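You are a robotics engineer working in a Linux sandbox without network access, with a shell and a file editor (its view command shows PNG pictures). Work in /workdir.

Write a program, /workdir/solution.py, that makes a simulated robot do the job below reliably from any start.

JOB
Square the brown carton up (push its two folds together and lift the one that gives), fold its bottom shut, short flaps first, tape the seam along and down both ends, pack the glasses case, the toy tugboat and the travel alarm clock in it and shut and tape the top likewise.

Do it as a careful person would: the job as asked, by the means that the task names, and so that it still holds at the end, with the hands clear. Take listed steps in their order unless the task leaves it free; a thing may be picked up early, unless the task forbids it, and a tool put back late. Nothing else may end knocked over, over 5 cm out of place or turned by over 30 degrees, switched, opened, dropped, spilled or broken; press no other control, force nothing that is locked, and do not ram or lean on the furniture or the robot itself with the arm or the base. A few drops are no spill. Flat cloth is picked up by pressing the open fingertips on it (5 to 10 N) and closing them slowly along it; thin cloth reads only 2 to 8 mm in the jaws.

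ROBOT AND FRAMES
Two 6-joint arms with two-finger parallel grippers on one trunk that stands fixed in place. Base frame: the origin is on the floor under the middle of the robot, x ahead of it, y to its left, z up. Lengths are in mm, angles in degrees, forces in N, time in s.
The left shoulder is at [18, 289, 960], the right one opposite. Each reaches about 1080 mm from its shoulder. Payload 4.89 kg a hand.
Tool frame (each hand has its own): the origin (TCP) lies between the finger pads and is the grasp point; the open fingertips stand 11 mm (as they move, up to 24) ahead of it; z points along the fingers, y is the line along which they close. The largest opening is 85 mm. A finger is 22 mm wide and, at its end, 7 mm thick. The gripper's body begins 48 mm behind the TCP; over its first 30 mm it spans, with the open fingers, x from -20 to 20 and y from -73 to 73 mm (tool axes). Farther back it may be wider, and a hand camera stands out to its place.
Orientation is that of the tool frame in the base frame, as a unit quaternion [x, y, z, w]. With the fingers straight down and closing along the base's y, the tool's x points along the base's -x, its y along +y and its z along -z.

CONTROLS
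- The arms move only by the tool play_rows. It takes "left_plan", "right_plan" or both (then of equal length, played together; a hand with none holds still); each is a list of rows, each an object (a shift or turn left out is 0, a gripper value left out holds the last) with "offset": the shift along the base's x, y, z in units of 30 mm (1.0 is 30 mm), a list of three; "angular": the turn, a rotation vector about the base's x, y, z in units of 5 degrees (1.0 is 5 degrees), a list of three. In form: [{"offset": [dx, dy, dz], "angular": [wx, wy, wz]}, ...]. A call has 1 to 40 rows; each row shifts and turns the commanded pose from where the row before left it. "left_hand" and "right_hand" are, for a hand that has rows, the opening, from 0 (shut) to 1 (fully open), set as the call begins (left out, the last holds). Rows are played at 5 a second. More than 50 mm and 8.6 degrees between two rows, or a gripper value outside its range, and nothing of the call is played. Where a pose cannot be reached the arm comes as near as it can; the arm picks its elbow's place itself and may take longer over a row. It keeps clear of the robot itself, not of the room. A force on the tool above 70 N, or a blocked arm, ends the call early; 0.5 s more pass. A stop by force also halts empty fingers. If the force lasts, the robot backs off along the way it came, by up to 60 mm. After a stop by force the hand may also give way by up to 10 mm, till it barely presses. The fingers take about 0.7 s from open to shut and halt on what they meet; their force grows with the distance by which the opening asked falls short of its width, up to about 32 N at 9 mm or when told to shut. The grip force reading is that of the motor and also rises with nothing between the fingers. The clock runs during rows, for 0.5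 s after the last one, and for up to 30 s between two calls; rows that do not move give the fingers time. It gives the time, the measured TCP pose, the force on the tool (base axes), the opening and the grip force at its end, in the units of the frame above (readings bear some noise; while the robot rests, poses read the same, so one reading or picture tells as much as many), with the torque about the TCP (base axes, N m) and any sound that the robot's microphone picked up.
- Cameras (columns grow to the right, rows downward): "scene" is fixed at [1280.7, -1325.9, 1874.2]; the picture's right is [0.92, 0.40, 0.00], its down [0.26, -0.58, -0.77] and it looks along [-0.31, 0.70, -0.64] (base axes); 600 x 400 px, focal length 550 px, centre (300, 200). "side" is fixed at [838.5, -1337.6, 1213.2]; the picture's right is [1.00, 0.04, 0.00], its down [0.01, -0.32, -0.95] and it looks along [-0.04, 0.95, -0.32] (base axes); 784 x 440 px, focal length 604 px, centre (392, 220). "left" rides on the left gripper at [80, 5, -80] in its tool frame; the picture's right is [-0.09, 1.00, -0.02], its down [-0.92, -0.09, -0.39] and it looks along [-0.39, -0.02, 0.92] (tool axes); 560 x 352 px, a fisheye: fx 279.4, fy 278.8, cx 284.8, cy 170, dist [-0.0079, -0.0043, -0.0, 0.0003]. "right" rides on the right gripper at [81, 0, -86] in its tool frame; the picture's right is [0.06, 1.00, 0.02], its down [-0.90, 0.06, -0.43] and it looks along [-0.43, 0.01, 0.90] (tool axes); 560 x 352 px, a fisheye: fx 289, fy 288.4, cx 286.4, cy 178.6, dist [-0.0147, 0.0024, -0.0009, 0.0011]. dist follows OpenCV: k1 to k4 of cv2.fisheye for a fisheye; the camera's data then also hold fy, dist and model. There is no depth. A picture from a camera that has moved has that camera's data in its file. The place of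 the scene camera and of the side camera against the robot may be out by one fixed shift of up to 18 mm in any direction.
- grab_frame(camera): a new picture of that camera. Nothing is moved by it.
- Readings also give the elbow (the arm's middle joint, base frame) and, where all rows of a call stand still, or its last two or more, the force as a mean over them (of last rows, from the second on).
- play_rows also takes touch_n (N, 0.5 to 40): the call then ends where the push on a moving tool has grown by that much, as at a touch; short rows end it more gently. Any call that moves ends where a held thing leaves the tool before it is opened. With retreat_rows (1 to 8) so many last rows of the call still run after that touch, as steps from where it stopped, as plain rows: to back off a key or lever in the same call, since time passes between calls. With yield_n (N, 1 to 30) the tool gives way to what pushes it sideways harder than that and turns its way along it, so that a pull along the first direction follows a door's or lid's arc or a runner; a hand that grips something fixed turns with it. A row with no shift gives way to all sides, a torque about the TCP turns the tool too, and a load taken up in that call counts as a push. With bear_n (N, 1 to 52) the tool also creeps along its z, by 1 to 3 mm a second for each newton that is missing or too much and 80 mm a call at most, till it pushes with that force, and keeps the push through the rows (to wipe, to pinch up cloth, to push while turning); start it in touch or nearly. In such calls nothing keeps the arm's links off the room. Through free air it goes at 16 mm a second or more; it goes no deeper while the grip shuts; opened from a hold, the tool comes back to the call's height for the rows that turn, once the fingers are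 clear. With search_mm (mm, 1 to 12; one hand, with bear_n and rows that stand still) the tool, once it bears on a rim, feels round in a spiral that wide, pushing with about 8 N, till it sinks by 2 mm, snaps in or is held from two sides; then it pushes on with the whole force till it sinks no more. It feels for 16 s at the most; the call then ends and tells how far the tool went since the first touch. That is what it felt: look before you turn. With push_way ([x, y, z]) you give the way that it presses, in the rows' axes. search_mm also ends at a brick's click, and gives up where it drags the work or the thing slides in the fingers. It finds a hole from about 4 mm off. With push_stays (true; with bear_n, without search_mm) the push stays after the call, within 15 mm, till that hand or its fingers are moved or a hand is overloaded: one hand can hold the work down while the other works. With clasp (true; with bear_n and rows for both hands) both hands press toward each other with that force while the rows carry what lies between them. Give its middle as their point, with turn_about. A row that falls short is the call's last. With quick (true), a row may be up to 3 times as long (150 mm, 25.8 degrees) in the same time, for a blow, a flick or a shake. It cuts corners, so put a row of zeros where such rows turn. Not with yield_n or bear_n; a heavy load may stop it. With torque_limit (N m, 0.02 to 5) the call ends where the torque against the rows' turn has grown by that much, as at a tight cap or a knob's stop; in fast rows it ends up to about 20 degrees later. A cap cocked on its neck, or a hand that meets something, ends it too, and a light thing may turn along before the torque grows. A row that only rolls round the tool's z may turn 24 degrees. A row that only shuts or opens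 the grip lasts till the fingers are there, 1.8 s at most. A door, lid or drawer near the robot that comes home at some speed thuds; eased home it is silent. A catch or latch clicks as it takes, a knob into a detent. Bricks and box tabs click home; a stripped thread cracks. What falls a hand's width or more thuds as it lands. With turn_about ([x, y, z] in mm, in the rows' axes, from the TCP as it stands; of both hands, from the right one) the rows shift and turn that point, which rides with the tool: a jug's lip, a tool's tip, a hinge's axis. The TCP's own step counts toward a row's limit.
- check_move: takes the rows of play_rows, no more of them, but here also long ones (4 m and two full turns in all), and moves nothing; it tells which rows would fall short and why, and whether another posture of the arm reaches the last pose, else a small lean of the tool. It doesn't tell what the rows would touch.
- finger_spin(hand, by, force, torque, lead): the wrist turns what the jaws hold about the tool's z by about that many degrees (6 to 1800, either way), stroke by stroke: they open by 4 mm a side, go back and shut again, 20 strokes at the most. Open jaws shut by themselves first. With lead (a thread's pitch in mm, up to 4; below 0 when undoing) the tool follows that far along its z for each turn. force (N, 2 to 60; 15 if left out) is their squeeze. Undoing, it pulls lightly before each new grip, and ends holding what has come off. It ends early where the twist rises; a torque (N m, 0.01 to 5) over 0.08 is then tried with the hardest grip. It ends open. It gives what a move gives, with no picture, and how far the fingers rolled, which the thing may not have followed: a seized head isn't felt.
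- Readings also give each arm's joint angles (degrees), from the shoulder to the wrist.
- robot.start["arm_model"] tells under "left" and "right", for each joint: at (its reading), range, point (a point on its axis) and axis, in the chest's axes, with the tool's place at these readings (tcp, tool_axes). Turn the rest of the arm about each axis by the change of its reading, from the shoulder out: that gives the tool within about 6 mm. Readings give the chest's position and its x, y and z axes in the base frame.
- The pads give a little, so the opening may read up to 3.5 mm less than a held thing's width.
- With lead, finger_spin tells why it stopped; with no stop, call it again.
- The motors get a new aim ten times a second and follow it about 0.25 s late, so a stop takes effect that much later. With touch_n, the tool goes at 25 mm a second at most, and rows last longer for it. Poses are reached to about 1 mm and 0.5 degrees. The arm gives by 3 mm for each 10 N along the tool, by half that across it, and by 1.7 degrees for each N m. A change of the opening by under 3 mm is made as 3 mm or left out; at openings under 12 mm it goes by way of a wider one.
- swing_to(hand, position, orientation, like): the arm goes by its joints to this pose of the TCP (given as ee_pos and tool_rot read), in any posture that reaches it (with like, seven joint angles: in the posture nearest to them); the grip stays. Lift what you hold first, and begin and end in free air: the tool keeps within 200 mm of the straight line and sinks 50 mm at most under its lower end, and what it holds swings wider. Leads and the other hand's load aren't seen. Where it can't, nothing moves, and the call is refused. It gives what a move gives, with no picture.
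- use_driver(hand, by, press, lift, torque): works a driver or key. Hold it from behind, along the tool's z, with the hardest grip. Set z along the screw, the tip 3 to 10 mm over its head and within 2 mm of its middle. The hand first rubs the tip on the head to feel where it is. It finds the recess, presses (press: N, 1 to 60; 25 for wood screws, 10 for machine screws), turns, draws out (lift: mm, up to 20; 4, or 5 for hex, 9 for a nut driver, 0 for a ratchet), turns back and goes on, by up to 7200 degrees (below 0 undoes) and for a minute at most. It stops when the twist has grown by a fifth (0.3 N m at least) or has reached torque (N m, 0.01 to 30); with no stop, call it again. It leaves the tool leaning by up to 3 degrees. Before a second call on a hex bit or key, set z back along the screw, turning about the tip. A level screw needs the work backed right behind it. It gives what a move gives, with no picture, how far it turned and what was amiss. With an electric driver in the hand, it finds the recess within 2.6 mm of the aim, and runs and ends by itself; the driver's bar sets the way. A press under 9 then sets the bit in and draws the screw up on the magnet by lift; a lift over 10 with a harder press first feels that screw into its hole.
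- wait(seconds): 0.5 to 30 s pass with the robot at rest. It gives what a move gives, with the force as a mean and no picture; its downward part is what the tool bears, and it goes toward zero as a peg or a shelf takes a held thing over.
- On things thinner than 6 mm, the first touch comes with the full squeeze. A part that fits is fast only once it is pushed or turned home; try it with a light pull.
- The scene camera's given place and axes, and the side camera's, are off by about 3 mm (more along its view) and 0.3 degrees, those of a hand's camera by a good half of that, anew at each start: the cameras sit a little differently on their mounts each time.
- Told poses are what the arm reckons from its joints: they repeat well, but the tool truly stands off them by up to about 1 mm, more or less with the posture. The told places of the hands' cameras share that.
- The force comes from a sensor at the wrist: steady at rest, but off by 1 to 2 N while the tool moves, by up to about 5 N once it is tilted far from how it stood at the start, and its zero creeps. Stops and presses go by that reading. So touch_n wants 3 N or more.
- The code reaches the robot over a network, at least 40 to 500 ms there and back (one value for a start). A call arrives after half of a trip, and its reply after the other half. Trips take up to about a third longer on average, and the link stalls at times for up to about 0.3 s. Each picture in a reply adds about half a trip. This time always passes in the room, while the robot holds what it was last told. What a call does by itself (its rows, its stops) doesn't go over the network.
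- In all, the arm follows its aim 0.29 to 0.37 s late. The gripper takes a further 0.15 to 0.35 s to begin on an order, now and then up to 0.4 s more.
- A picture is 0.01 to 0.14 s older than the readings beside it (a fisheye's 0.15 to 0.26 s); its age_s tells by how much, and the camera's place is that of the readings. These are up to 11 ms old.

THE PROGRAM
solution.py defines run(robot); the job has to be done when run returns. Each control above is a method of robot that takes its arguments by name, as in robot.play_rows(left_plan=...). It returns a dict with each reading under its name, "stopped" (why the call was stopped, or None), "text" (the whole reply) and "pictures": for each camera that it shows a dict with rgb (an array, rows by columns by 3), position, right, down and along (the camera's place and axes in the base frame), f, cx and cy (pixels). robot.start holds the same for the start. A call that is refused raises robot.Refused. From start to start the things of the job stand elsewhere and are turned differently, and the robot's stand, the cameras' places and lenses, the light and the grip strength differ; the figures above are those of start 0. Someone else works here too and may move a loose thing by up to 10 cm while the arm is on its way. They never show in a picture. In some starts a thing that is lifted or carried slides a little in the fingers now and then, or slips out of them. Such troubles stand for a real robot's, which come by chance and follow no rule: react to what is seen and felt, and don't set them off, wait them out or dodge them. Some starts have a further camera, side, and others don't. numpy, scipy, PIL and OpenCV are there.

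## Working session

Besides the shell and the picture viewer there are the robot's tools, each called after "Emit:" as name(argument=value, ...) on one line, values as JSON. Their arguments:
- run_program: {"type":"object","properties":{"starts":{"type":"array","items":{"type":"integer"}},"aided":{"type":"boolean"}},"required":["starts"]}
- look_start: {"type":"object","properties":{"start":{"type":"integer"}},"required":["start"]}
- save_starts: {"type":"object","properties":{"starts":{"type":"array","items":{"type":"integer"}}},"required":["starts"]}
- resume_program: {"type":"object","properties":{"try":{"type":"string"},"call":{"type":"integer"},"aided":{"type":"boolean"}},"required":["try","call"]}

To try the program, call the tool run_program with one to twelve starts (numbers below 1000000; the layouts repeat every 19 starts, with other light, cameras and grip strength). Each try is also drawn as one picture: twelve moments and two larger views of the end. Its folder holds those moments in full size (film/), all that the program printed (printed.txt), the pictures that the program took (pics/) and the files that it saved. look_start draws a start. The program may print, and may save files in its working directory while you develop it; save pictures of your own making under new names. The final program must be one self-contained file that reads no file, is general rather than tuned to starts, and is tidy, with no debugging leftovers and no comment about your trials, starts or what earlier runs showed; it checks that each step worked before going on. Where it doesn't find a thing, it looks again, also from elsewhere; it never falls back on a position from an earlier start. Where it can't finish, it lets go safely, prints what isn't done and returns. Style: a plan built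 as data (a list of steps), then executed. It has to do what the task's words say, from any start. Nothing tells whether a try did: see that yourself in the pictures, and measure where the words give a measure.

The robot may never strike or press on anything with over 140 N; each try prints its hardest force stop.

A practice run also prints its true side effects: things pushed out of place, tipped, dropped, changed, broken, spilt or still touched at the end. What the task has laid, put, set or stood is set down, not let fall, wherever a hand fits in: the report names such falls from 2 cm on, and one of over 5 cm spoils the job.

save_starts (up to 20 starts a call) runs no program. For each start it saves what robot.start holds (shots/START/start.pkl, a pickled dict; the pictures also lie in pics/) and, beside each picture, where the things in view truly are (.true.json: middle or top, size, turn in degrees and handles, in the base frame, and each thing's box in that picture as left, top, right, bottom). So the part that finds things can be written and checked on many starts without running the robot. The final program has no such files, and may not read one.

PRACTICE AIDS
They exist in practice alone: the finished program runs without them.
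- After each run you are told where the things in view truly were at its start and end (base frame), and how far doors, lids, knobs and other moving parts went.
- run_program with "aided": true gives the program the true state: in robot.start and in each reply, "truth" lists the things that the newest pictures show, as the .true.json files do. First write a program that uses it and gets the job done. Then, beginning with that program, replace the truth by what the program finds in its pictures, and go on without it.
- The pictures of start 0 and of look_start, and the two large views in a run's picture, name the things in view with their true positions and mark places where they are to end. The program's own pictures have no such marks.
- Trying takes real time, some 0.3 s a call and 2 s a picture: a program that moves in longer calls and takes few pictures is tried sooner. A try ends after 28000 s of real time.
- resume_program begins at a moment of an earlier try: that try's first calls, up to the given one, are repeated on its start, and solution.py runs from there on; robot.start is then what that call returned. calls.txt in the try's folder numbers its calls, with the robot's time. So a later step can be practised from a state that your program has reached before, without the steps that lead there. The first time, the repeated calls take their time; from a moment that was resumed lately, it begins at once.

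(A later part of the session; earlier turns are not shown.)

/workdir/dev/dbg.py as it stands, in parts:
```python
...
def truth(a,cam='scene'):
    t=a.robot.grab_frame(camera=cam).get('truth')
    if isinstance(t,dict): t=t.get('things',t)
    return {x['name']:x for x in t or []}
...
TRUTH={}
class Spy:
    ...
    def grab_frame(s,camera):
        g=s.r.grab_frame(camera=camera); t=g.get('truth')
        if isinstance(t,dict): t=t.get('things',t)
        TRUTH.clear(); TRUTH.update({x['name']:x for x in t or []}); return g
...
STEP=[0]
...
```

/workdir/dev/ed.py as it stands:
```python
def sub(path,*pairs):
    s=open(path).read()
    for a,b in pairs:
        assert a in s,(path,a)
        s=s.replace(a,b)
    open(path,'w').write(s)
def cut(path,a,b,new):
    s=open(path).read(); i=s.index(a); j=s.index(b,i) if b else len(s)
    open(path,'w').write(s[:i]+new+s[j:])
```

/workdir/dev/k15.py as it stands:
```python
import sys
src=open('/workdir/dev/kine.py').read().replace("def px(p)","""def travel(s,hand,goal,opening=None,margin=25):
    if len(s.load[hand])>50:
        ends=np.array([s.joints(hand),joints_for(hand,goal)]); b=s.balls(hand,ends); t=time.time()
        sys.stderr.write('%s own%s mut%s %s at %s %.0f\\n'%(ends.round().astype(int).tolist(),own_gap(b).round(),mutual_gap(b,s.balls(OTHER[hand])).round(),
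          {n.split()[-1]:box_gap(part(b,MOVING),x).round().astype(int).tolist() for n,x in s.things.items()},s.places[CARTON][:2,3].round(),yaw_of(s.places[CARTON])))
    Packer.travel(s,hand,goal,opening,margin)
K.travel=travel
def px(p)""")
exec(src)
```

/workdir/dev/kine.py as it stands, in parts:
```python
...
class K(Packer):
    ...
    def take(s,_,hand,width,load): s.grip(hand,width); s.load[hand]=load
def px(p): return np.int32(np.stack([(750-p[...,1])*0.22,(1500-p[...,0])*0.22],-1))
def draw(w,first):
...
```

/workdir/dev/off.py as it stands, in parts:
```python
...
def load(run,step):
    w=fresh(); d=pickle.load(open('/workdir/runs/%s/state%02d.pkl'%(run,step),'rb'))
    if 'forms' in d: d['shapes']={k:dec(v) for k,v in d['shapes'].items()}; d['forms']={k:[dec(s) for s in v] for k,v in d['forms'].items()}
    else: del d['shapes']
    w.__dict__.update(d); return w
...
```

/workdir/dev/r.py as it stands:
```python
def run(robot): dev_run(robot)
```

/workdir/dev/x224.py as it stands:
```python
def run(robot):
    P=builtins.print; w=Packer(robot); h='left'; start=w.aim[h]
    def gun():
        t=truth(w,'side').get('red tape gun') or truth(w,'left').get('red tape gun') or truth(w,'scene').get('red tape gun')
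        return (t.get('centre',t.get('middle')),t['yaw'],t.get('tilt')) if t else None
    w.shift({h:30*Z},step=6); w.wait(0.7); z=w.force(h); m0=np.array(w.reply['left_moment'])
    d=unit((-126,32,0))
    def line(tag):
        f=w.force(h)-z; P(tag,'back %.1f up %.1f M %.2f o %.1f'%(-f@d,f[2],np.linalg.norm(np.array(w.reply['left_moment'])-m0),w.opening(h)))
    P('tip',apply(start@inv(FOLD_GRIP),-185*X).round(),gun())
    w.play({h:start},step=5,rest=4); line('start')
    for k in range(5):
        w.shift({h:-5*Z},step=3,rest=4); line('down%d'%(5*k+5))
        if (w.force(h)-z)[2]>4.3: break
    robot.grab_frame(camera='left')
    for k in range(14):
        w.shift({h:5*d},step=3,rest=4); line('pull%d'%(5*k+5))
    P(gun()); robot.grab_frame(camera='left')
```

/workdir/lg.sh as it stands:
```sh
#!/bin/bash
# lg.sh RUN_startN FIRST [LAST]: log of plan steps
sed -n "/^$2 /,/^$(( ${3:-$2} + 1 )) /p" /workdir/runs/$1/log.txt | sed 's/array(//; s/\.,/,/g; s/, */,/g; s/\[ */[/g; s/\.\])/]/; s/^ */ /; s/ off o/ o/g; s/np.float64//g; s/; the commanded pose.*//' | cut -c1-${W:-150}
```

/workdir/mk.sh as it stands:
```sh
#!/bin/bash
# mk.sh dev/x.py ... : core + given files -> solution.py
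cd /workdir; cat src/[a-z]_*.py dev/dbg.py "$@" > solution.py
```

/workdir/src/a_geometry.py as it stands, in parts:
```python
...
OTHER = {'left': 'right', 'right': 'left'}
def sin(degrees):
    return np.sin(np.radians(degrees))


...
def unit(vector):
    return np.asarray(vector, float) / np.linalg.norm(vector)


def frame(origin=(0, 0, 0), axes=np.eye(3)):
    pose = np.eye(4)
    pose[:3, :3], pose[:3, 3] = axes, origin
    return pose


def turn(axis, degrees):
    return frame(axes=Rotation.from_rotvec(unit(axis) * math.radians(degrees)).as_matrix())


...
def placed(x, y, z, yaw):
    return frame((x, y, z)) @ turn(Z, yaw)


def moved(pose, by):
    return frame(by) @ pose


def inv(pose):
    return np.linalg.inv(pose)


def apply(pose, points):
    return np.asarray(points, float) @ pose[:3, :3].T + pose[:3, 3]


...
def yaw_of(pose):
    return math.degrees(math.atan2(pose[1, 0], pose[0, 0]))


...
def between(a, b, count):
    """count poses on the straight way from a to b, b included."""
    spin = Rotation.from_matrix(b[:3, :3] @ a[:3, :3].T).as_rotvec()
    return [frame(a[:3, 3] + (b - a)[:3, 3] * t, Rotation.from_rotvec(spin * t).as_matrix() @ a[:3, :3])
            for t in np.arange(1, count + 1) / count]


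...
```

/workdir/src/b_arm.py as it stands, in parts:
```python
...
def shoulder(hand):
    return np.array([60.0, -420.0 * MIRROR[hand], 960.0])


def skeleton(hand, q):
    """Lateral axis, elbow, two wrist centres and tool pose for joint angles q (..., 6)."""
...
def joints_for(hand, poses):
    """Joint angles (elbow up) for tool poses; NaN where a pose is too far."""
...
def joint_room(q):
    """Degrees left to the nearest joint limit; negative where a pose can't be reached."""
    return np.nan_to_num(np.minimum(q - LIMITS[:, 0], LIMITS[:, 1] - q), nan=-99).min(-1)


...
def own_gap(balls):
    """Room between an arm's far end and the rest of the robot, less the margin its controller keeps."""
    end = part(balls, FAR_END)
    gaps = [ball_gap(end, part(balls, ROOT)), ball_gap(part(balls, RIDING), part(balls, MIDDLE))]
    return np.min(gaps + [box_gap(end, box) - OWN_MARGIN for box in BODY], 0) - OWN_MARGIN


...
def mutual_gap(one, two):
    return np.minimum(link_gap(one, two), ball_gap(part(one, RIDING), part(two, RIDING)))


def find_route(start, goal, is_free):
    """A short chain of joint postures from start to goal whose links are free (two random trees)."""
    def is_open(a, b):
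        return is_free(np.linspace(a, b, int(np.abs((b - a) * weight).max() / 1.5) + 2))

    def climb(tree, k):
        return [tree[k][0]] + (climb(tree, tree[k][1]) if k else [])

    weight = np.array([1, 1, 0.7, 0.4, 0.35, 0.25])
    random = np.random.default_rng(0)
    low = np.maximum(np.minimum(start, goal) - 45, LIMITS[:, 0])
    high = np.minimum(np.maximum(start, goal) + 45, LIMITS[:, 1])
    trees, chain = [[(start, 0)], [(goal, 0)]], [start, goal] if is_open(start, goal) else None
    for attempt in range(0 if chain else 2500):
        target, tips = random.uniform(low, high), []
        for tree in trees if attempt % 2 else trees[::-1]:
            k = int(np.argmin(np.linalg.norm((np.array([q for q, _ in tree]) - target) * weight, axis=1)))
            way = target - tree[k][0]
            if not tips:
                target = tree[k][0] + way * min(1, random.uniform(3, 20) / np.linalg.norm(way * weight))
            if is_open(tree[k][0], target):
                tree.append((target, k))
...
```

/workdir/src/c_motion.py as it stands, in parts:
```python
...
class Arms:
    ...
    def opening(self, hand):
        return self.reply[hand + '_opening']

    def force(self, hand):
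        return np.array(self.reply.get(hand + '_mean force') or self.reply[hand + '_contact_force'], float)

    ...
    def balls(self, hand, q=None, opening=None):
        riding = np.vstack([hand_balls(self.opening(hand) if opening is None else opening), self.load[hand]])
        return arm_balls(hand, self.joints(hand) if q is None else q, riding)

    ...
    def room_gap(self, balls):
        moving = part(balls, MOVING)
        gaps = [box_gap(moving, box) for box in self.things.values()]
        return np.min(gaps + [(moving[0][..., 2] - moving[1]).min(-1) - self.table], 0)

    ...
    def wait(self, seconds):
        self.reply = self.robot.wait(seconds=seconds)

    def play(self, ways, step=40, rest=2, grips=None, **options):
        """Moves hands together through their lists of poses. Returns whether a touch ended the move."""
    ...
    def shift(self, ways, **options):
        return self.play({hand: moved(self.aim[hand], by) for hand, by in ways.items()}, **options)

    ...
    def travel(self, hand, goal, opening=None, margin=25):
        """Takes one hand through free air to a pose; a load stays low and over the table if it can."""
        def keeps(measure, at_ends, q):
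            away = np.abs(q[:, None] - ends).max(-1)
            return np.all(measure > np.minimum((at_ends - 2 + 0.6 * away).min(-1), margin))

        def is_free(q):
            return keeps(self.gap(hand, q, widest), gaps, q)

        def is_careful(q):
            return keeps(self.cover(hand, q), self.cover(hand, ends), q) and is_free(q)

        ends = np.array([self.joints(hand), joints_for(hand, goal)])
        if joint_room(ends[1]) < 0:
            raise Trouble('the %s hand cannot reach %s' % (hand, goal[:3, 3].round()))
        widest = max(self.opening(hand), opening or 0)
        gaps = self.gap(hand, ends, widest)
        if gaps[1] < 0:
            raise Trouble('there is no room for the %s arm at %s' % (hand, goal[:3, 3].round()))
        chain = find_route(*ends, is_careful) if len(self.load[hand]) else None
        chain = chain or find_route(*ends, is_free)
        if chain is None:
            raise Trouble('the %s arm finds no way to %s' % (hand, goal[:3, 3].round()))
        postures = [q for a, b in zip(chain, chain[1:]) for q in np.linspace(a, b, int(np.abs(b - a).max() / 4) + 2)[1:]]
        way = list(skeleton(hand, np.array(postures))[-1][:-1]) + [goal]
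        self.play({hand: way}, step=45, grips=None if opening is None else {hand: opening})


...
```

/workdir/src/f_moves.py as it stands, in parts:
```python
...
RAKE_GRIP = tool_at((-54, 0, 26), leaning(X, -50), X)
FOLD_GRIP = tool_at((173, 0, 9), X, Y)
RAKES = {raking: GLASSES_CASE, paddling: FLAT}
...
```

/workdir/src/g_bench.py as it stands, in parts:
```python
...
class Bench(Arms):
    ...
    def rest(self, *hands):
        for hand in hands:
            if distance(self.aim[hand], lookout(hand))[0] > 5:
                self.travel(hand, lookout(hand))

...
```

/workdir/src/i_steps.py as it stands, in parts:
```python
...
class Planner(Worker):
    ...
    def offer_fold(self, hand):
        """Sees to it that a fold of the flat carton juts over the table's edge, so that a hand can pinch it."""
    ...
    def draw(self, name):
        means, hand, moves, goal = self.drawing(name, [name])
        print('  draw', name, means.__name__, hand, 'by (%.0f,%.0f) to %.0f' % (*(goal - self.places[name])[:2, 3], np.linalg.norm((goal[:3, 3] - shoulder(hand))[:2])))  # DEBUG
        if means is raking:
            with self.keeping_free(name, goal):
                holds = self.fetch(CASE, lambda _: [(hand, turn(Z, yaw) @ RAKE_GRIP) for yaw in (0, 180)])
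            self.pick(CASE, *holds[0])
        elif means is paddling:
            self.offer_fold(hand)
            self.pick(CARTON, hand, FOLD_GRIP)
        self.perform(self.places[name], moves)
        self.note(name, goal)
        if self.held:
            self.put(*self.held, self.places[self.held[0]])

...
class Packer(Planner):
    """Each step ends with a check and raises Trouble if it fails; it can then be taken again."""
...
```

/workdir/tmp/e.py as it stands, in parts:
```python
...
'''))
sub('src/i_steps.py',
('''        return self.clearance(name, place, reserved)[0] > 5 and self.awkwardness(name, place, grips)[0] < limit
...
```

```bash
cd /workdir && cat > dev/k15b.py <<'E'
import sys
src=open('/workdir/dev/kine.py').read().replace("def px(p)","""def travel(s,hand,goal,opening=None,margin=25):
    if len(s.load[hand])>50:
        for up in (0,60,120,200):
            a=s.aim[hand]; mid=between(a,goal,2)[0]
            way=np.array([moved(p,up*sin(180*(k+1)/12)*Z) for k,p in enumerate(between(a,goal,12))]); q=joints_for(hand,way); b=s.balls(hand,q)
            sys.stderr.write('up%d jr%s own%s room%s\\n'%(up,joint_room(q).round().astype(int).tolist(),own_gap(b).round().astype(int).tolist(),s.room_gap(b).round().astype(int).tolist()))
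    Packer.travel(s,hand,goal,opening,margin)
K.travel=travel
def px(p)""")
exec(src)
E
python3 dev/k15b.py 15 2>&1 | sed 's/, /,/g' | cut -c1-200
```

```text
up0 jr[11,7,-8,8,13,19,27,34,42,47,43,30] own[38,41,35,28,28,35,47,61,72,83,95,106] room[82,84,86,80,49,51,70,43,42,44,47,50]
up60 jr[11,7,-8,8,13,19,27,34,42,49,43,30] own[37,40,34,29,30,38,50,64,74,84,95,106] room[97,114,128,118,106,111,118,93,84,74,63,50]
up120 jr[11,7,-8,8,13,19,27,34,42,50,43,30] own[36,38,34,31,33,41,53,66,76,86,96,106] room[113,144,171,164,164,155,145,140,126,104,78,50]
up200 jr[11,7,-8,8,13,19,27,34,42,50,42,30] own[35,36,33,32,36,44,56,69,78,87,96,106] room[134,184,199,199,195,188,176,167,175,144,99,50]
up0 jr[57,51,42,34,26,18,12,7,-5,7,11,17] own[90,79,67,57,43,32,26,28,36,42,37,26] room[59,55,51,48,47,57,60,92,89,86,83,80]
up60 jr[58,51,42,34,26,18,12,7,-5,7,11,17] own[91,80,70,60,46,35,29,29,35,41,37,26] room[74,85,88,93,103,116,115,132,131,116,98,80]
up120 jr[59,51,42,34,26,18,12,7,-5,7,11,17] own[91,82,72,63,49,38,31,31,35,39,36,26] room[90,107,104,114,129,142,153,161,169,146,114,80]
up200 jr[59,51,42,34,26,18,12,7,-5,7,11,17] own[92,84,75,66,53,42,34,32,34,37,35,26] room[110,123,126,142,160,174,184,190,192,186,135,80]
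up0 jr[12,8,1,3,10,15,21,28,36,43,50,54] own[36,43,38,31,27,29,36,47,60,69,80,90] room[82,84,86,88,66,50,45,39,42,44,47,50]
up60 jr[12,8,1,3,10,15,21,28,36,43,50,54] own[36,41,37,31,29,32,40,50,62,71,80,90] room[97,114,128,137,115,110,98,89,75,74,63,50]
up120 jr[12,8,1,3,10,15,21,28,36,43,50,54] own[35,40,36,32,31,35,43,53,64,73,81,90] room[113,144,170,162,152,141,126,110,92,90,78,50]
up200 jr[12,8,1,3,10,15,21,28,36,43,50,54] own[34,37,34,32,33,38,46,57,67,75,82,90] room[134,184,193,190,184,173,158,138,115,106,98,50]
15 FAIL bring the tape gun within reach: the left arm finds no way to [958. 216. 986.] sim 326 cpu 26 
```

```bash
cd /workdir && sed -i 's/FOLD_GRIP = tool_at((173, 0, 9), X, Y)/FOLD_GRIP = tool_at((173, 0, 9), X, -Y)/' src/f_moves.py && V=1 python3 dev/k15.py 15 2>&1 | cut -c1-630
```

```text
[[60, 57, 49, 54, 149, 57], [7, 71, 35, 171, 101, -85]] own[ 26. 104.] mut[ 77. 386.] {'leaflet': [218, 93], 'gun': [461, 50], 'wall': [306, 178], 'case': [197, 273], 'tugboat': [282, 182], 'clock': [324, 290]} at [556. -23.] -125
[[5, 53, 69, 188, 99, -86], [60, 57, 49, 54, 149, 57]] own[101.  26.] mut[385.  77.] {'leaflet': [66, 218], 'gun': [63, 358], 'wall': [158, 306], 'case': [263, 197], 'tugboat': [180, 282], 'clock': [318, 324]} at [556. -23.] -125
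[[60, 57, 49, 54, 149, 57], [9, 54, 70, 188, 108, -81]] own[26. 81.] mut[ 75. 116.] {'leaflet': [218, 82], 'gun': [358, 50], 'wall': [306, 183], 'case': [197, 267], 'tugboat': [282, 155], 'clock': [324, 326]} at [556. -23.] -125
[[12, 42, 90, 197, 110, -80], [60, 57, 49, 54, 149, 57]] own[72. 26.] mut[86. 75.] {'leaflet': [61, 218], 'gun': [63, 236], 'wall': [183, 306], 'case': [240, 197], 'tugboat': [125, 282], 'clock': [288, 324]} at [556. -23.] -125
15 FAIL bring the tape gun within reach: the left arm finds no way to [ 468. -148.  923.] sim 345 cpu 37 work [592 79 729.] -35 2.76; flat [571 108 729.] 120 0.11; park glasses case right [500 436 729.] -135 0.76; park toy tugboat left [985 303 729.] 60 1.65; park alarm clock left [437 524 729.] -90 1.75; draw tape gun paddling left by (-126,31) to 1190; draw tape gun paddling left by (-129,-14) to 1064
```

```bash
cd /workdir && python3 - <<'E'
import sys; sys.path.insert(0,'dev')
from ed import sub
sub('src/b_arm.py',
('''def find_route(start, goal, is_free):
    """A short chain of joint postures from start to goal whose links are free (two random trees)."""
''','''def find_route(start, goal, arch, is_free):
    """A short chain of joint postures from start to goal whose links are free: direct, over the arch, or by two random trees."""
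'''),
("""    trees, chain = [[(start, 0)], [(goal, 0)]], [start, goal] if is_open(start, goal) else None
""","""    trees = [[(start, 0)], [(goal, 0)]]
    chain = next((plain for plain in ([start, goal], [start, *arch, goal]) if all(map(is_open, plain, plain[1:]))), None)
"""))
sub('src/c_motion.py',
("""        chain = find_route(*ends, is_careful) if len(self.load[hand]) else None
        chain = chain or find_route(*ends, is_free)
""","""        line = between(self.aim[hand], goal, 8)[:-1]
        arch = joints_for(hand, [moved(pose, 100 * sin(22.5 * k) * Z) for k, pose in enumerate(line, 1)])
        arch = arch[joint_room(arch) > 2]
        chain = find_route(*ends, arch, is_careful) if len(self.load[hand]) else None
        chain = chain or find_route(*ends, arch, is_free)
"""))
E
V=1 python3 dev/kine.py 15 2>&1 | cut -c1-630
```

```text
15 FAIL bring the tape gun within reach: the left arm finds no way to [ 468. -148.  923.] sim 345 cpu 35 work [592 79 729.] -35 2.76; flat [571 108 729.] 120 0.11; park glasses case right [500 436 729.] -135 0.76; park toy tugboat left [985 303 729.] 60 1.65; park alarm clock left [437 524 729.] -90 1.75; draw tape gun paddling left by (-126,31) to 1190; draw tape gun paddling left by (-129,-14) to 1064
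```

```bash
cd /workdir && cat > dev/k15b.py <<'E'
import sys
src=open('/workdir/dev/kine.py').read().replace("def px(p)","""def travel(s,hand,goal,opening=None,margin=25):
    if len(s.load[hand])>50:
            a=s.aim[hand]; I=lambda v:np.nan_to_num(v,nan=-99).round().astype(int).tolist()
            way=np.array([moved(p,100*sin(180*(k+1)/8)*Z) for k,p in enumerate(between(a,goal,8))]); q=joints_for(hand,way); b=s.balls(hand,q)
            sys.stderr.write('jr%s own%s room%s mut%s other at %s\\n'%(I(joint_room(q)),I(own_gap(b)),I(s.room_gap(b)),I(mutual_gap(b,s.balls(OTHER[hand]))),I(s.aim[OTHER[hand]][:3,3])))
    Packer.travel(s,hand,goal,opening,margin)
K.travel=travel
def px(p)""")
exec(src)
E
python3 dev/k15b.py 15 2>&1 | sed 's/, /,/g' | cut -c1-200
```

```text
jr[9,5,10,19,31,42,48,30] own[24,-3,-14,1,25,51,78,104] room[121,156,144,147,132,112,84,50] mut[129,146,160,212,285,363,390,386] other at [520,-400,1250]
jr[55,42,30,18,9,6,9,17] own[75,48,21,-2,-14,-1,26,26] room[95,99,114,134,150,160,123,80] mut[389,348,290,222,174,159,120,77] other at [520,-400,1250]
jr[10,6,8,15,25,36,47,54] own[28,3,-13,-8,10,33,57,81] room[121,157,150,132,111,86,84,50] mut[62,1,-25,-35,-67,-37,27,116] other at [608,-46,1092]
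jr[44,33,22,13,7,6,10,17] own[48,24,4,-11,-11,7,29,26] room[68,94,118,138,137,148,123,80] mut[30,-13,-27,-29,-5,21,71,75] other at [608,-46,1092]
15 FAIL bring the tape gun within reach: the left arm finds no way to [ 468. -148.  923.] sim 345 cpu 34 
```

```bash
cd /workdir && cp bak/074/src/c_motion.py src/c_motion.py && python3 - <<'E'
import sys; sys.path.insert(0,'dev')
from ed import sub
sub('src/b_arm.py',
('''def find_route(start, goal, arch, is_free):
    """A short chain of joint postures from start to goal whose links are free: direct, over the arch, or by two random trees."""
''','''def find_route(start, goal, is_free):
    """A short chain of joint postures from start to goal whose links are free (two random trees)."""
'''),
("""    trees = [[(start, 0)], [(goal, 0)]]
    chain = next((plain for plain in ([start, goal], [start, *arch, goal]) if all(map(is_open, plain, plain[1:]))), None)
""","""    trees, chain = [[(start, 0)], [(goal, 0)]], [start, goal] if is_open(start, goal) else None
"""))
sub('src/i_steps.py',("""            self.offer_fold(hand)
""","""            self.offer_fold(hand)
            self.rest(OTHER[hand])
"""))
E
cat > dev/k15c.py <<'E'
import sys
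src=open('/workdir/dev/kine.py').read().replace("def px(p)","""RNG=np.random.default_rng; FR=find_route
def find_route(a,b,free):
    if len(W[0].load['left'])>50:
        r=[]
        for seed in range(5):
            np.random.default_rng=lambda _:RNG(seed); t=time.time(); c=FR(a,b,free)
            if c:
                q=np.vstack([np.linspace(x,y,10) for x,y in zip(c,c[1:])]); P=skeleton('left',q)[-1]@inv(FOLD_GRIP)
                r.append('z%.0f tilt%.0f %.1fs'%(P[:,2,3].max()-W[0].table,np.degrees(np.arccos(P[:,2,2].min())),time.time()-t))
            else: r.append('-')
        np.random.default_rng=RNG; sys.stderr.write(free.__name__+' '+' | '.join(r)+'\\n')
    return FR(a,b,free)
W=[0]
def px(p)""").replace("w.n=n;","w.n=n; W[0]=w;")
exec(src)
E
V=1 python3 dev/k15c.py 15 2>&1 | cut -c1-600
```

```text
is_careful z242 tilt45 0.4s | z236 tilt55 0.6s | z306 tilt57 0.4s | z221 tilt56 0.8s | z265 tilt62 0.7s
is_careful z253 tilt54 0.8s | z281 tilt55 0.4s | z247 tilt49 0.5s | z269 tilt63 0.7s | z234 tilt45 0.5s
is_careful z315 tilt50 0.9s | z273 tilt62 0.4s | z277 tilt52 0.4s | z312 tilt81 1.0s | z227 tilt59 0.6s
is_careful z259 tilt52 0.5s | z277 tilt55 0.5s | z283 tilt58 0.4s | z266 tilt53 0.5s | z224 tilt42 0.5s
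15 ok sim 1325 cpu 41 work [592 79 729.] -35 2.76; flat [571 108 729.] 120 0.11; park glasses case right [500 436 729.] -135 0.76; park toy tugboat left [985 303 729.] 60 1.65; park alarm clock left [437 524 729.] -90 1.75; draw tape gun paddling left by (-126,31) to 1190; draw tape gun paddling left by (-129,-14) to 1064; park tape gun left [1022  94 729.] 30 2.25; park tape gun right [992 93 729.] 45 0.68; x160; x159; x62; x35; x41; x8; x142; x173; x148; park toy tugboat left [926 271 729.] 45 0.43; x58; x34; x35; x7
```

```bash
cd /workdir && ./mk.sh dev/r.py && python3 -m py_compile solution.py && echo built
```

```text
built
```

Emit:
run_program(starts=[224,262,243], aided=true)

```text
start 224: the program ran to its end; ended at 2616 s after 857 calls; force stops 0; side effects: none; picture: runs/078_start224/film.png
truly, at the start (base frame, mm): brown carton middle [883.0, 82.0, 731.0], turned 119.0 degrees; glasses case middle [603.0, 250.0, 745.0], turned -145.0 degrees; brown carton inside top [919.0, 102.0, 808.0], turned 119.0 degrees; toy tugboat middle [703.0, -50.0, 751.0], turned 24.0 degrees; travel alarm clock middle [614.0, 59.0, 756.0], turned -160.0 degrees; brown carton right top flap middle [721.0, 205.0, 734.0], turned to -0.0 degrees (shut 90.0, open 0.0); brown carton back top flap middle [735.0, 172.0, 740.0], turned to 0.0 degrees (shut 90.0, open 0.0); brown carton right wall middle [794.0, 244.0, 734.0], turned to 2.0 degrees (shut 90.0, open 0.0); brown carton back wall middle [811.0, 213.0, 740.0], turned to 178.0 degrees (shut 90.0, open 0.0); leaflet middle [878.0, 473.0, 862.0], turned 1.0 degrees; brown carton back bottom flap middle [886.0, 255.0, 740.0], turned to 0.0 degrees (shut 90.0, open 0.0)
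truly, at the end (base frame, mm): brown carton middle [567.0, 14.0, 779.0], turned 145.0 degrees; glasses case middle [565.0, 63.0, 752.0], turned -37.0 degrees; brown carton inside top [611.0, 77.0, 737.0], turned 145.0 degrees; toy tugboat middle [622.0, 115.0, 757.0], turned 148.0 degrees; travel alarm clock middle [681.0, 26.0, 764.0], turned 55.0 degrees; brown carton right top flap middle [550.0, 119.0, 823.0], turned to 90.0 degrees (shut 90.0, open 0.0)
truly, parts that move: brown carton right top flap turns from 90 (shut) to 0 (open) degrees: -0 at the start, -0.1 to 123.4 on the way, 90 at the end; brown carton back top flap turns from 90 (shut) to 0 (open) degrees: 0 at the start, 0 to 90.3 on the way, 90.3 at the end; brown carton right wall turns from 90 (shut) to 0 (open) degrees: 2 at the start, 2 to 135 on the way, 89.7 at the end; brown carton back wall turns from 90 (shut) to 0 (open) degrees: 178 at the start, 45 to 178 on the way, 90.3 at the end; brown carton back bottom flap turns from 90 (shut) to 0 (open) degrees: 0 at the start, 0 to 90.3 on the way, 90 at the end; brown carton front top flap turns from 90 (shut) to 0 (open) degrees: 0 at the start, 0 to 90.3 on the way, 90.2 at the end; brown carton left top flap turns from 90 (shut) to 0 (open) degrees: 0 at the start, -0.8 to 124.2 on the way, 90 at the end; brown carton left wall turns from 90 (shut) to 0 (open) degrees: 2 at the start, 2 to 135 on the way, 89.7 at the end
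T 4 the carton does not slide
T 4 the tape gun cannot be taken

start 262: the program ran to its end; ended at 2557 s after 785 calls; force stops 0; side effects: none; picture: runs/078_start262/film.png
truly, at the start (base frame, mm): brown carton middle [883.0, 82.0, 731.0], turned 119.0 degrees; glasses case middle [603.0, 251.0, 745.0], turned -145.0 degrees; brown carton inside top [919.0, 102.0, 808.0], turned 119.0 degrees; toy tugboat middle [703.0, -49.0, 751.0], turned 24.0 degrees; travel alarm clock middle [614.0, 59.0, 756.0], turned -160.0 degrees; brown carton right top flap middle [721.0, 205.0, 734.0], turned to -0.0 degrees (shut 90.0, open 0.0); brown carton back top flap middle [735.0, 172.0, 740.0], turned to 0.0 degrees (shut 90.0, open 0.0); leaflet middle [877.0, 473.0, 862.0], turned 1.0 degrees; brown carton back wall middle [811.0, 214.0, 740.0], turned to 178.0 degrees (shut 90.0, open 0.0); brown carton left top flap middle [827.0, 12.0, 738.0], turned to 0.0 degrees (shut 90.0, open 0.0); brown carton front top flap middle [807.0, 41.0, 731.0], turned to 0.0 degrees (shut 90.0, open 0.0)
truly, at the end (base frame, mm): glasses case middle [498.0, 467.0, 745.0], turned -119.0 degrees; brown carton inside top [598.0, 107.0, 808.0], turned -124.0 degrees; toy tugboat middle [588.0, 438.0, 751.0], turned 75.0 degrees; travel alarm clock middle [1057.0, 269.0, 756.0], turned 67.0 degrees
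truly, parts that move: brown carton right top flap turns from 90 (shut) to 0 (open) degrees: -0 at the start, -0.1 to -0 on the way, -0.1 at the end; brown carton back top flap turns from 90 (shut) to 0 (open) degrees: 0 at the start, 0 to 0.5 on the way, 0.4 at the end; brown carton back wall turns from 90 (shut) to 0 (open) degrees: 178 at the start, 178 to 178 on the way, 178 at the end; brown carton left top flap turns from 90 (shut) to 0 (open) degrees: 0 at the start, -0.5 to 0 on the way, -0.4 at the end; brown carton front top flap turns from 90 (shut) to 0 (open) degrees: 0 at the start, 0 to 0.9 on the way, 0.7 at the end; brown carton left wall turns from 90 (shut) to 0 (open) degrees: 2 at the start, 2 to 2 on the way, 2 at the end; brown carton back bottom flap turns from 90 (shut) to 0 (open) degrees: 0 at the start, 0 to 0.1 on the way, 0.1 at the end; brown carton front bottom flap turns from 90 (shut) to 0 (open) degrees: 0 at the start, -0.2 to 0 on the way, -0.1 at the end
T 4 the carton does not slide
T 4 the left hand does not feel what it should press on
T 4 the left hand does not feel what it should press on
T 4 the left hand does not feel what it should press on
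T 4 left hand out of reach, approached as far as the arm can: row 1 (row 1: joint 3 at its end (1 is at the should
T 4 stopped in row 17 (right hand): the held thing left the tool
T 5 the arms have no room for this
T 5 the arms have no room for this
T 5 the arms have no room for this
T 5 the arms have no room for this
T 5 the arms have no room for this
T 5 the arms have no room for this
T 5 the arms have no room for this
T 5 the arms have no room for this
GAVE UP

start 243: the program ran to its end; ended at 2820 s after 845 calls; force stops 0; side effects: none; picture: runs/078_start243/film.png
truly, at the start (base frame, mm): brown carton middle [883.0, 82.0, 731.0], turned 119.0 degrees; glasses case middle [603.0, 251.0, 745.0], turned -145.0 degrees; brown carton inside top [919.0, 102.0, 808.0], turned 119.0 degrees; toy tugboat middle [703.0, -49.0, 751.0], turned 24.0 degrees; travel alarm clock middle [614.0, 59.0, 756.0], turned -160.0 degrees; brown carton right top flap middle [721.0, 205.0, 734.0], turned to -0.0 degrees (shut 90.0, open 0.0); brown carton back top flap middle [735.0, 172.0, 740.0], turned to 0.0 degrees (shut 90.0, open 0.0); brown carton left top flap middle [827.0, 12.0, 738.0], turned to 0.0 degrees (shut 90.0, open 0.0); brown carton front top flap middle [807.0, 41.0, 731.0], turned to 0.0 degrees (shut 90.0, open 0.0); brown carton back wall middle [811.0, 214.0, 740.0], turned to 178.0 degrees (shut 90.0, open 0.0)
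truly, at the end (base frame, mm): brown carton middle [631.0, 99.0, 731.0], turned -122.0 degrees; glasses case middle [498.0, 467.0, 745.0], turned -119.0 degrees; brown carton inside top [596.0, 121.0, 808.0], turned -122.0 degrees; toy tugboat middle [590.0, 440.0, 751.0], turned 75.0 degrees; travel alarm clock middle [1016.0, 276.0, 756.0], turned 120.0 degrees
truly, parts that move: brown carton right top flap turns from 90 (shut) to 0 (open) degrees: -0 at the start, -0.1 to -0 on the way, -0.1 at the end; brown carton back top flap turns from 90 (shut) to 0 (open) degrees: 0 at the start, 0 to 0.5 on the way, 0.5 at the end; brown carton left top flap turns from 90 (shut) to 0 (open) degrees: 0 at the start, -1 to 0.4 on the way, -0.7 at the end; brown carton front top flap turns from 90 (shut) to 0 (open) degrees: 0 at the start, 0 to 1.4 on the way, 1.1 at the end; brown carton back wall turns from 90 (shut) to 0 (open) degrees: 178 at the start, 178 to 178 on the way, 178 at the end; brown carton left wall turns from 90 (shut) to 0 (open) degrees: 2 at the start, 2 to 2 on the way, 2 at the end; brown carton back bottom flap turns from 90 (shut) to 0 (open) degrees: 0 at the start, 0 to 0.2 on the way, 0.2 at the end; brown carton front bottom flap turns from 90 (shut) to 0 (open) degrees: 0 at the start, -0.2 to 0 on the way, -0.1 at the end
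T 4 the carton does not slide
T 4 the left hand does not feel what it should press on
T 4 something is in the way of the left hand
T 4 the left hand does not feel what it should press on
T 4 the left hand does not feel what it should press on
T 4 the left hand does not feel what it should press on
T 4 the left hand does not feel what it should press on
T 4 the left hand does not feel what it should press on
GAVE UP
```

```bash
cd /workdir
cat > s4.sh <<'E'
#!/bin/bash
# s4.sh RUN_startN [STEP]: compact log of a step
cd /workdir; ./lg.sh $1 ${2:-4} | grep -v -E "verify|TRUTH|TROUBLE|glide|take|land" | sed -E 's/ +[01]\.[0-9]+\/-?[0-9]+//g; s/locate //; s/ \| .*//; s/^ +//; s/Could not [^:]*:/!!/; s/draw tape gun //; s/off\[0.0,0.0,/dz[/; s/ err .*//; s/  t[0-9]+//' | cut -c1-75 | tr '\n' ';' | sed 's/;\(paddling\|raking\|fingering\|park\)/\n\1/g'; echo
E
chmod +x s4.sh; for s in 224 262 243; do echo "== $s"; ./s4.sh 078_start$s; done
```

```text
== 224
4 bring the tape gun within reach t319.5;gun (1366,219) 25
paddling left by (-126,33) to 1193;carton (571,138) -58;feel l F[1.7,1.4,8.3] dz[6.8] o86;carton (509,5) -32;carton (503,5) -32;feel l F[1.7,-0.4,6.4] dz[7.7] o86;carton (549,2) 6;feel l F[1.5,-1.6,7.7] dz[7.1] o86;carton (550,-8) -144;feel l F[0.5,-1.7,6.1] dz[7.8] o86;carton (554,-8) 51;feel l F[0.5,-2.6,7.5] dz[6.8] o86;!! the carton does not slide.;carton (549,-9) -125;gun (1363,226) 26
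paddling left by (-126,32) to 1188;carton (550,-6) -125;feel l F[-0.9,0.3,4.5] dz[0.8] o9;gun (1369,223) 26;gun (1369,225) 26
paddling left by (-126,31) to 1194;carton (558,-2) -125;feel l F[0.1,-0.0,4.1] dz[-1.0] o9;gun (1368,223) 26;gun (1369,225) 26
paddling left by (-126,31) to 1194;carton (563,2) -125;feel l F[0.6,-0.3,4.0] dz[-1.0] o9;gun (1368,223) 26;gun (1369,225) 26
paddling left by (-126,31) to 1194;carton (566,7) 55;feel l F[-0.2,0.0,3.9] dz[-1.0] o8;gun (1368,223) 26;gun (1368,226) 26
paddling left by (-126,31) to 1193;carton (571,10) 55;feel l F[-0.2,0.3,4.4] dz[-6.6] o9;gun (1286,240) 30;gun (1288,240) 30
paddling left by (-128,-23) to 1118;carton (575,13) -125;feel l F[-0.4,0.4,4.1] dz[-6.2] o9;gun (1195,222) 32
fingering left by (-111,-68) to 1059;feel l F[-3.9,0.1,17.5] dz[-15.8] o0;gun (1082,155) 33;clock (1012,272) 29
park alarm clock left [831. 265. 728.] 30 1.36;gun (1081,155) 33
fingering left by (-116,60) to 929;feel l F[-5.1,2.8,17.5] dz[-11.0] o0;gun (997,160) 6;gun (998,159) 6
park tape gun left [985. 150. 728.] 45 0.66;carton (571,16) -125;gun (985,149) 45;5 square the carton up t1318.1;
== 262
4 bring the tape gun within reach t298.5;gun (1367,223) 26
paddling left by (-126,32) to 1193;carton (579,115) 123;feel l F[1.3,2.1,8.3] dz[6.8] o86;carton (519,-16) -21;feel l F[2.6,0.3,7.6] dz[6.8] o86;carton (543,-24) 176;feel l F[2.7,-0.5,6.1] dz[6.7] o85;carton (552,-26) -163;feel l F[1.2,-1.4,8.0] dz[6.5] o86;carton (558,-26) -141;feel l F[1.0,-3.4,7.9] dz[6.3] o86;!! the carton does not slide.;carton (560,-29) 50;gun (1361,222) 26
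paddling left by (-126,31) to 1187;carton (560,-29) -130;feel l F[-0.3,0.1,4.1] dz[-7.1] o9;gun (1362,224) 26;gun (1362,224) 26
paddling left by (-126,31) to 1188;carton (567,-19) -130;feel l F[-0.5,-0.4,4.8] dz[-7.5] o9;gun (1363,224) 26;gun (1362,224) 26
paddling left by (-126,31) to 1187;carton (573,-12) -130;feel l F[0.2,0.3,4.0] dz[-7.1] o9;gun (1362,225) 26;gun (1362,223) 26
paddling left by (-126,31) to 1187;carton (583,2) 51;!! the left hand does not feel what it should press on.;carton (591,10) -128;gun (1361,221) 26
paddling left by (-126,32) to 1187;carton (591,10) 52;feel l F[-0.9,-0.0,4.1] dz[-8.0] o9;gun (1362,224) 26;gun (1362,224) 26
paddling left by (-126,31) to 1187;carton (595,20) 52;feel l F[-0.7,-1.8,7.3] dz[2.8] o86;carton (557,-18) 55;feel l F[-0.5,0.3,3.8] dz[-8.0] o9;gun (1362,225) 26;gun (1362,224) 26
paddling left by (-126,31) to 1187;carton (564,-9) -125;feel l F[-0.5,0.5,4.0] dz[-15.0] o9;gun (1362,225) 26;gun (1362,224) 26
paddling left by (-126,31) to 1188;carton (570,2) 56;feel l F[0.6,-0.9,4.3] dz[-7.0] o9;gun (1361,225) 26;gun (1362,224) 26
paddling left by (-126,30) to 1187;carton (574,7) 57;feel l F[-0.1,0.6,5.0] dz[-11.9] o9;gun (1361,224) 26;gun (1362,224) 26
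paddling left by (-126,30) to 1187;carton (579,16) 57;feel l F[0.4,-0.3,3.9] dz[-8.0] o9;gun (1361,225) 26;gun (1362,224) 26
paddling left by (-126,31) to 1187;carton (586,22) 57;!! the left hand does not feel what it should press on.;carton (596,32) 57;gun (1361,221) 26
paddling left by (-126,32) to 1187;carton (595,31) -123;feel l F[0.7,-2.3,6.4] dz[-0.2] o86;carton (556,-16) -126;!! the left hand does not feel what it should press on.;carton (565,-11) -125;gun (1362,221) 26
paddling left by (-126,31) to 1187;!! left hand out of reach,approached as far as the arm can: row 1 (row 1: j;carton (565,-12) -125;gun (1361,221) 26
paddling left by (-126,32) to 1186;carton (566,-11) 55;feel l F[1.0,0.5,3.8] dz[-0.6] o9;gun (1361,224) 26;gun (1361,224) 26
paddling left by (-126,31) to 1186;carton (572,3) 55;feel l F[-0.1,0.1,5.0] dz[-13.1] o9;gun (1280,241) 30;gun (1280,241) 30
paddling left by (-128,-23) to 1111;carton (577,10) 55;feel l F[-0.6,-0.1,4.9] dz[-5.8] o9;gun (1281,241) 30;gun (1281,240) 30
paddling left by (-128,-23) to 1111;carton (583,16) -125;feel l F[-0.2,0.1,4.1] dz[-8.0] o9;gun (1192,224) 32
fingering left by (-110,-69) to 1055;feel l F[-5.1,1.9,17.3] dz[-16.2] o0;gun (1079,154) 33
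fingering left by (-127,-29) to 940;feel l F[-6.8,2.2,18.3] dz[-17.1] o0;gun (956,125) 31
park tape gun right [839. 180. 728.] 90 0.85;!! stopped in row 17 (right hand): the held thing left the tool.;carton (590,19) -125;gun (921,163) 97;gun (921,164) 96
park tape gun left [839. 180. 728.] 90 0.77;gun (839,179) 90;5 square the carton up t2489.6;
== 243
4 bring the tape gun within reach t313.1;gun (1363,223) 26
paddling left by (-126,32) to 1189;carton (577,113) -57;feel l F[1.5,1.2,7.9] dz[6.5] o86;carton (517,-10) -25;feel l F[1.0,-0.4,6.2] dz[7.3] o86;carton (528,-23) 166;feel l F[1.0,-0.8,6.6] dz[7.4] o86;carton (545,-24) -180;feel l F[2.2,-1.2,7.4] dz[6.9] o85;carton (547,-29) 15;feel l F[1.2,-1.6,8.0] dz[7.4] o85;!! the carton does not slide.;carton (553,-30) -148;gun (1363,223) 25
paddling left by (-126,33) to 1188;carton (553,-27) -149;feel l F[0.5,-1.8,7.3] dz[8.8] o86;carton (556,-30) 43;feel l F[1.2,-1.0,7.0] dz[7.8] o86;carton (558,-29) -130;feel l F[0.2,-2.3,7.2] dz[7.8] o86;carton (561,-24) -127;!! the left hand does not feel what it should press on.;carton (574,-9) -128;gun (1363,224) 26
paddling left by (-126,32) to 1189;carton (574,-9) -128;feel l F[-0.2,-0.2,4.0] dz[-8.0] o9;gun (1361,224) 26;gun (1363,224) 26
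paddling left by (-126,32) to 1188;carton (579,-3) 53;feel l F[-1.0,1.0,4.3] dz[-1.0] o9;gun (1362,224) 26;gun (1363,223) 26
paddling left by (-126,32) to 1188;carton (581,1) -127;feel l F[-0.9,0.8,3.9] dz[-1.0] o9;gun (1361,223) 26;gun (1363,224) 26
paddling left by (-126,31) to 1188;carton (585,5) -127;feel l F[-0.8,-0.2,4.3] dz[0.2] o8;gun (1361,224) 26;gun (1363,223) 26
paddling left by (-126,32) to 1188;carton (589,9) 54;feel l F[-1.1,-0.1,3.9] dz[-1.0] o8;gun (1362,225) 26;gun (1364,224) 26
paddling left by (-126,31) to 1189;carton (587,24) 57;!! something is in the way of the left hand.;carton (588,25) -123;gun (1362,224) 26
paddling left by (-126,31) to 1187;carton (588,25) 57;feel l F[-0.8,1.0,3.9] dz[-4.9] o9;gun (1361,224) 26;gun (1363,223) 26
paddling left by (-126,32) to 1188;carton (592,38) -122;feel l F[0.1,-2.1,6.9] dz[6.8] o86;carton (556,-23) -125;!! the left hand does not feel what it should press on.;carton (567,-5) 56;gun (1362,223) 26
paddling left by (-126,31) to 1187;carton (568,-2) -124;feel l F[0.5,0.1,4.4] dz[-8.0] o9;gun (1362,224) 26;gun (1363,224) 26
paddling left by (-126,31) to 1188;carton (573,2) 55;feel l F[-0.2,0.1,3.9] dz[-8.0] o9;gun (1359,224) 26;gun (1361,223) 26
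paddling left by (-126,31) to 1186;carton (575,5) -125;!! the left hand does not feel what it should press on.;carton (578,13) -122;gun (1359,224) 27
paddling left by (-126,30) to 1185;carton (578,16) 57;feel l F[-0.6,0.4,4.2] dz[-9.7] o9;gun (1359,224) 26;gun (1361,224) 26
paddling left by (-126,31) to 1186;carton (577,28) 60;feel l F[0.1,-0.1,4.0] dz[-15.0] o9;gun (1359,225) 26;gun (1361,224) 26
paddling left by (-126,31) to 1186;carton (580,40) -118;feel l F[-0.7,-1.7,7.5] dz[2.7] o86;carton (556,-22) -125;!! the left hand does not feel what it should press on.;carton (561,-13) 56;gun (1360,224) 27
paddling left by (-127,30) to 1186;carton (562,-9) -124;feel l F[-0.4,0.3,4.1] dz[-6.8] o9;gun (1360,224) 26;gun (1361,223) 26
paddling left by (-126,31) to 1186;carton (569,-2) -124;!! the left hand does not feel what it should press on.;carton (571,5) 57;gun (1360,224) 26
paddling left by (-126,30) to 1185;carton (572,8) 57;feel l F[0.1,0.3,4.1] dz[-12.0] o9;gun (1359,225) 26;gun (1361,224) 27
paddling left by (-126,30) to 1186;carton (580,19) 57;feel l F[-0.6,0.2,4.1] dz[-14.4] o9;gun (1358,225) 27;gun (1359,224) 27
paddling left by (-126,30) to 1185;carton (587,27) -123;!! the left hand does not feel what it should press on.;
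```

```bash
cd /workdir; grep -n -E "take l|verify tape gun" runs/078_start224/log.txt | head -8 | cut -c1-120; grep -n "feel l.*o9" runs/078_start224/log.txt | head -1; awk 'NR>=150 && NR<=200' runs/078_start224/calls.txt | cut -c1-70 | tr '\n' ';'
```

```text
22:    take l F[0.0,0.5,-0.6] off o85 g0 | r F[0.1,0.7,0.9] off o52 g42  t80
31:    take l F[0.3,-0.2,0.7] off o42 g42 | r F[0.5,-0.3,1.8] off o85 g0  t139
39:    take l F[0.2,-0.0,2.4] off o42 g41 | r F[-0.3,-0.6,1.3] off o85 g0  t174
48:    take l F[0.2,0.3,0.3] off o56 g41 | r F[-0.1,0.1,1.5] off o85 g0  t225
102:    take l F[0.4,-0.2,-0.4] off o8 g42 | r F[0.1,0.1,1.7] off o85 g0  t537
104:  verify tape gun -0.76
115:    take l F[0.2,0.1,-0.8] off o8 g42 | r F[0.3,-0.3,1.6] off o85 g0  t644
117:  verify tape gun -0.18
105:    feel l F[-0.9,0.3,4.5] off[0.0,0.0,0.8] o9  t559
150 438.4 s play_rows;151 438.7 s grab_frame;152 445.2 s play_rows;153 446.5 s wait;154 446.7 s grab_frame;155 449.6 s play_rows;156 454.2 s play_rows;157 456.4 s play_rows;158 462.0 s play_rows;159 462.2 s grab_frame;160 468.2 s play_rows;161 469.4 s wait;162 469.6 s grab_frame;163 472.5 s play_rows;164 474.1 s play_rows;165 478.8 s play_rows;166 481.0 s play_rows;167 481.2 s grab_frame;168 481.6 s grab_frame;169 486.9 s play_rows;170 490.0 s play_rows;171 490.2 s grab_frame;172 497.7 s play_rows;173 497.9 s grab_frame;174 503.4 s play_rows;175 503.8 s grab_frame;176 507.9 s play_rows;177 516.8 s play_rows;178 519.4 s play_rows;179 520.6 s wait;180 528.8 s play_rows;181 533.9 s play_rows;182 536.7 s play_rows;183 540.1 s play_rows;184 549.4 s play_rows;185 551.2 s play_rows;186 552.4 s wait;187 552.6 s grab_frame;188 555.8 s play_rows;189 557.6 s play_rows;190 559.4 s play_rows;191 564.2 s play_rows;192 566.7 s play_rows;193 576.0 s play_rows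;194 579.4 s play_rows;195 580.6 s wait;196 584.1 s play_rows;197 586.9 s play_rows;198 595.7 s play_rows;199 597.2 s play_rows;200 606.1 s play_rows;
```

```bash
cd /workdir && cat > dev/x224.py <<'E'
def run(robot):
    P=builtins.print; w=Packer(robot); h='left'; home=w.aim[h]; w.load[h]=np.zeros((1,4))
    def gun():
        for cam in ('side','left','scene'):
            t=truth(w,cam).get('red tape gun')
            if t: c=t.get('centre',t.get('middle')); return placed(c[0],c[1],c[2]-29,t['yaw'])
    def stroke(tag,pitch,point,beyond,force,length=40):
        g=gun(); p=apply(g,np.array(point,float)); d=unit((shoulder(h)-p)*(1,1,0)); p=p-beyond*d
        T=np.array([frame(p)@turn(Z,y)@turn(Y,-pitch)@frame(185*X)@FOLD_GRIP for y in range(0,360,2)])
        r=joint_room(joints_for(h,moved(T,-40*Z))); touch=T[r.argmax()]
        if r.max()<0: P(tag,'unreachable'); return
        w.play({h:moved(touch@frame(-20*Z),45*Z)},step=15,rest=4); w.wait(0.6); z=w.force(h)
        w.play({h:moved(touch,10*Z)},step=8); w.play({h:moved(touch,-10*Z)},step=4,rest=4); out=[]
        for k in range(6):
            out.append('%.1f'%(w.force(h)-z)[2])
            if (w.force(h)-z)[2]>force: break
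            w.shift({h:-5*Z},step=3,rest=4)
        robot.grab_frame(camera='side'); out.append('|')
        for k in range(length//8):
            w.shift({h:8*d},step=4,rest=4); f=w.force(h)-z; out.append('%.1f/%.1f'%(-f@d,f[2]))
        o=w.opening(h); w.shift({h:90*Z},step=10,rest=3); n=gun()
        P(tag,'yaw',2*r.argmax(),' '.join(out),'o%.1f'%o,'moved',(n-g)[:2,3].round(),round(yaw_of(n)-yaw_of(g)))
    stroke('handle50',50,(-135,-16,47),0,5.5,32)
    stroke('knob32',32,(38,10,56),20,4.0,40)
    stroke('rim24',24,(38,10,56),60,4.0,40)
    stroke('knob38',38,(38,10,56),20,4.0,40)
    stroke('rim32',32,(38,10,56),60,3.0,40)
E
./mk.sh dev/x224.py
```

```text
(no output)
```

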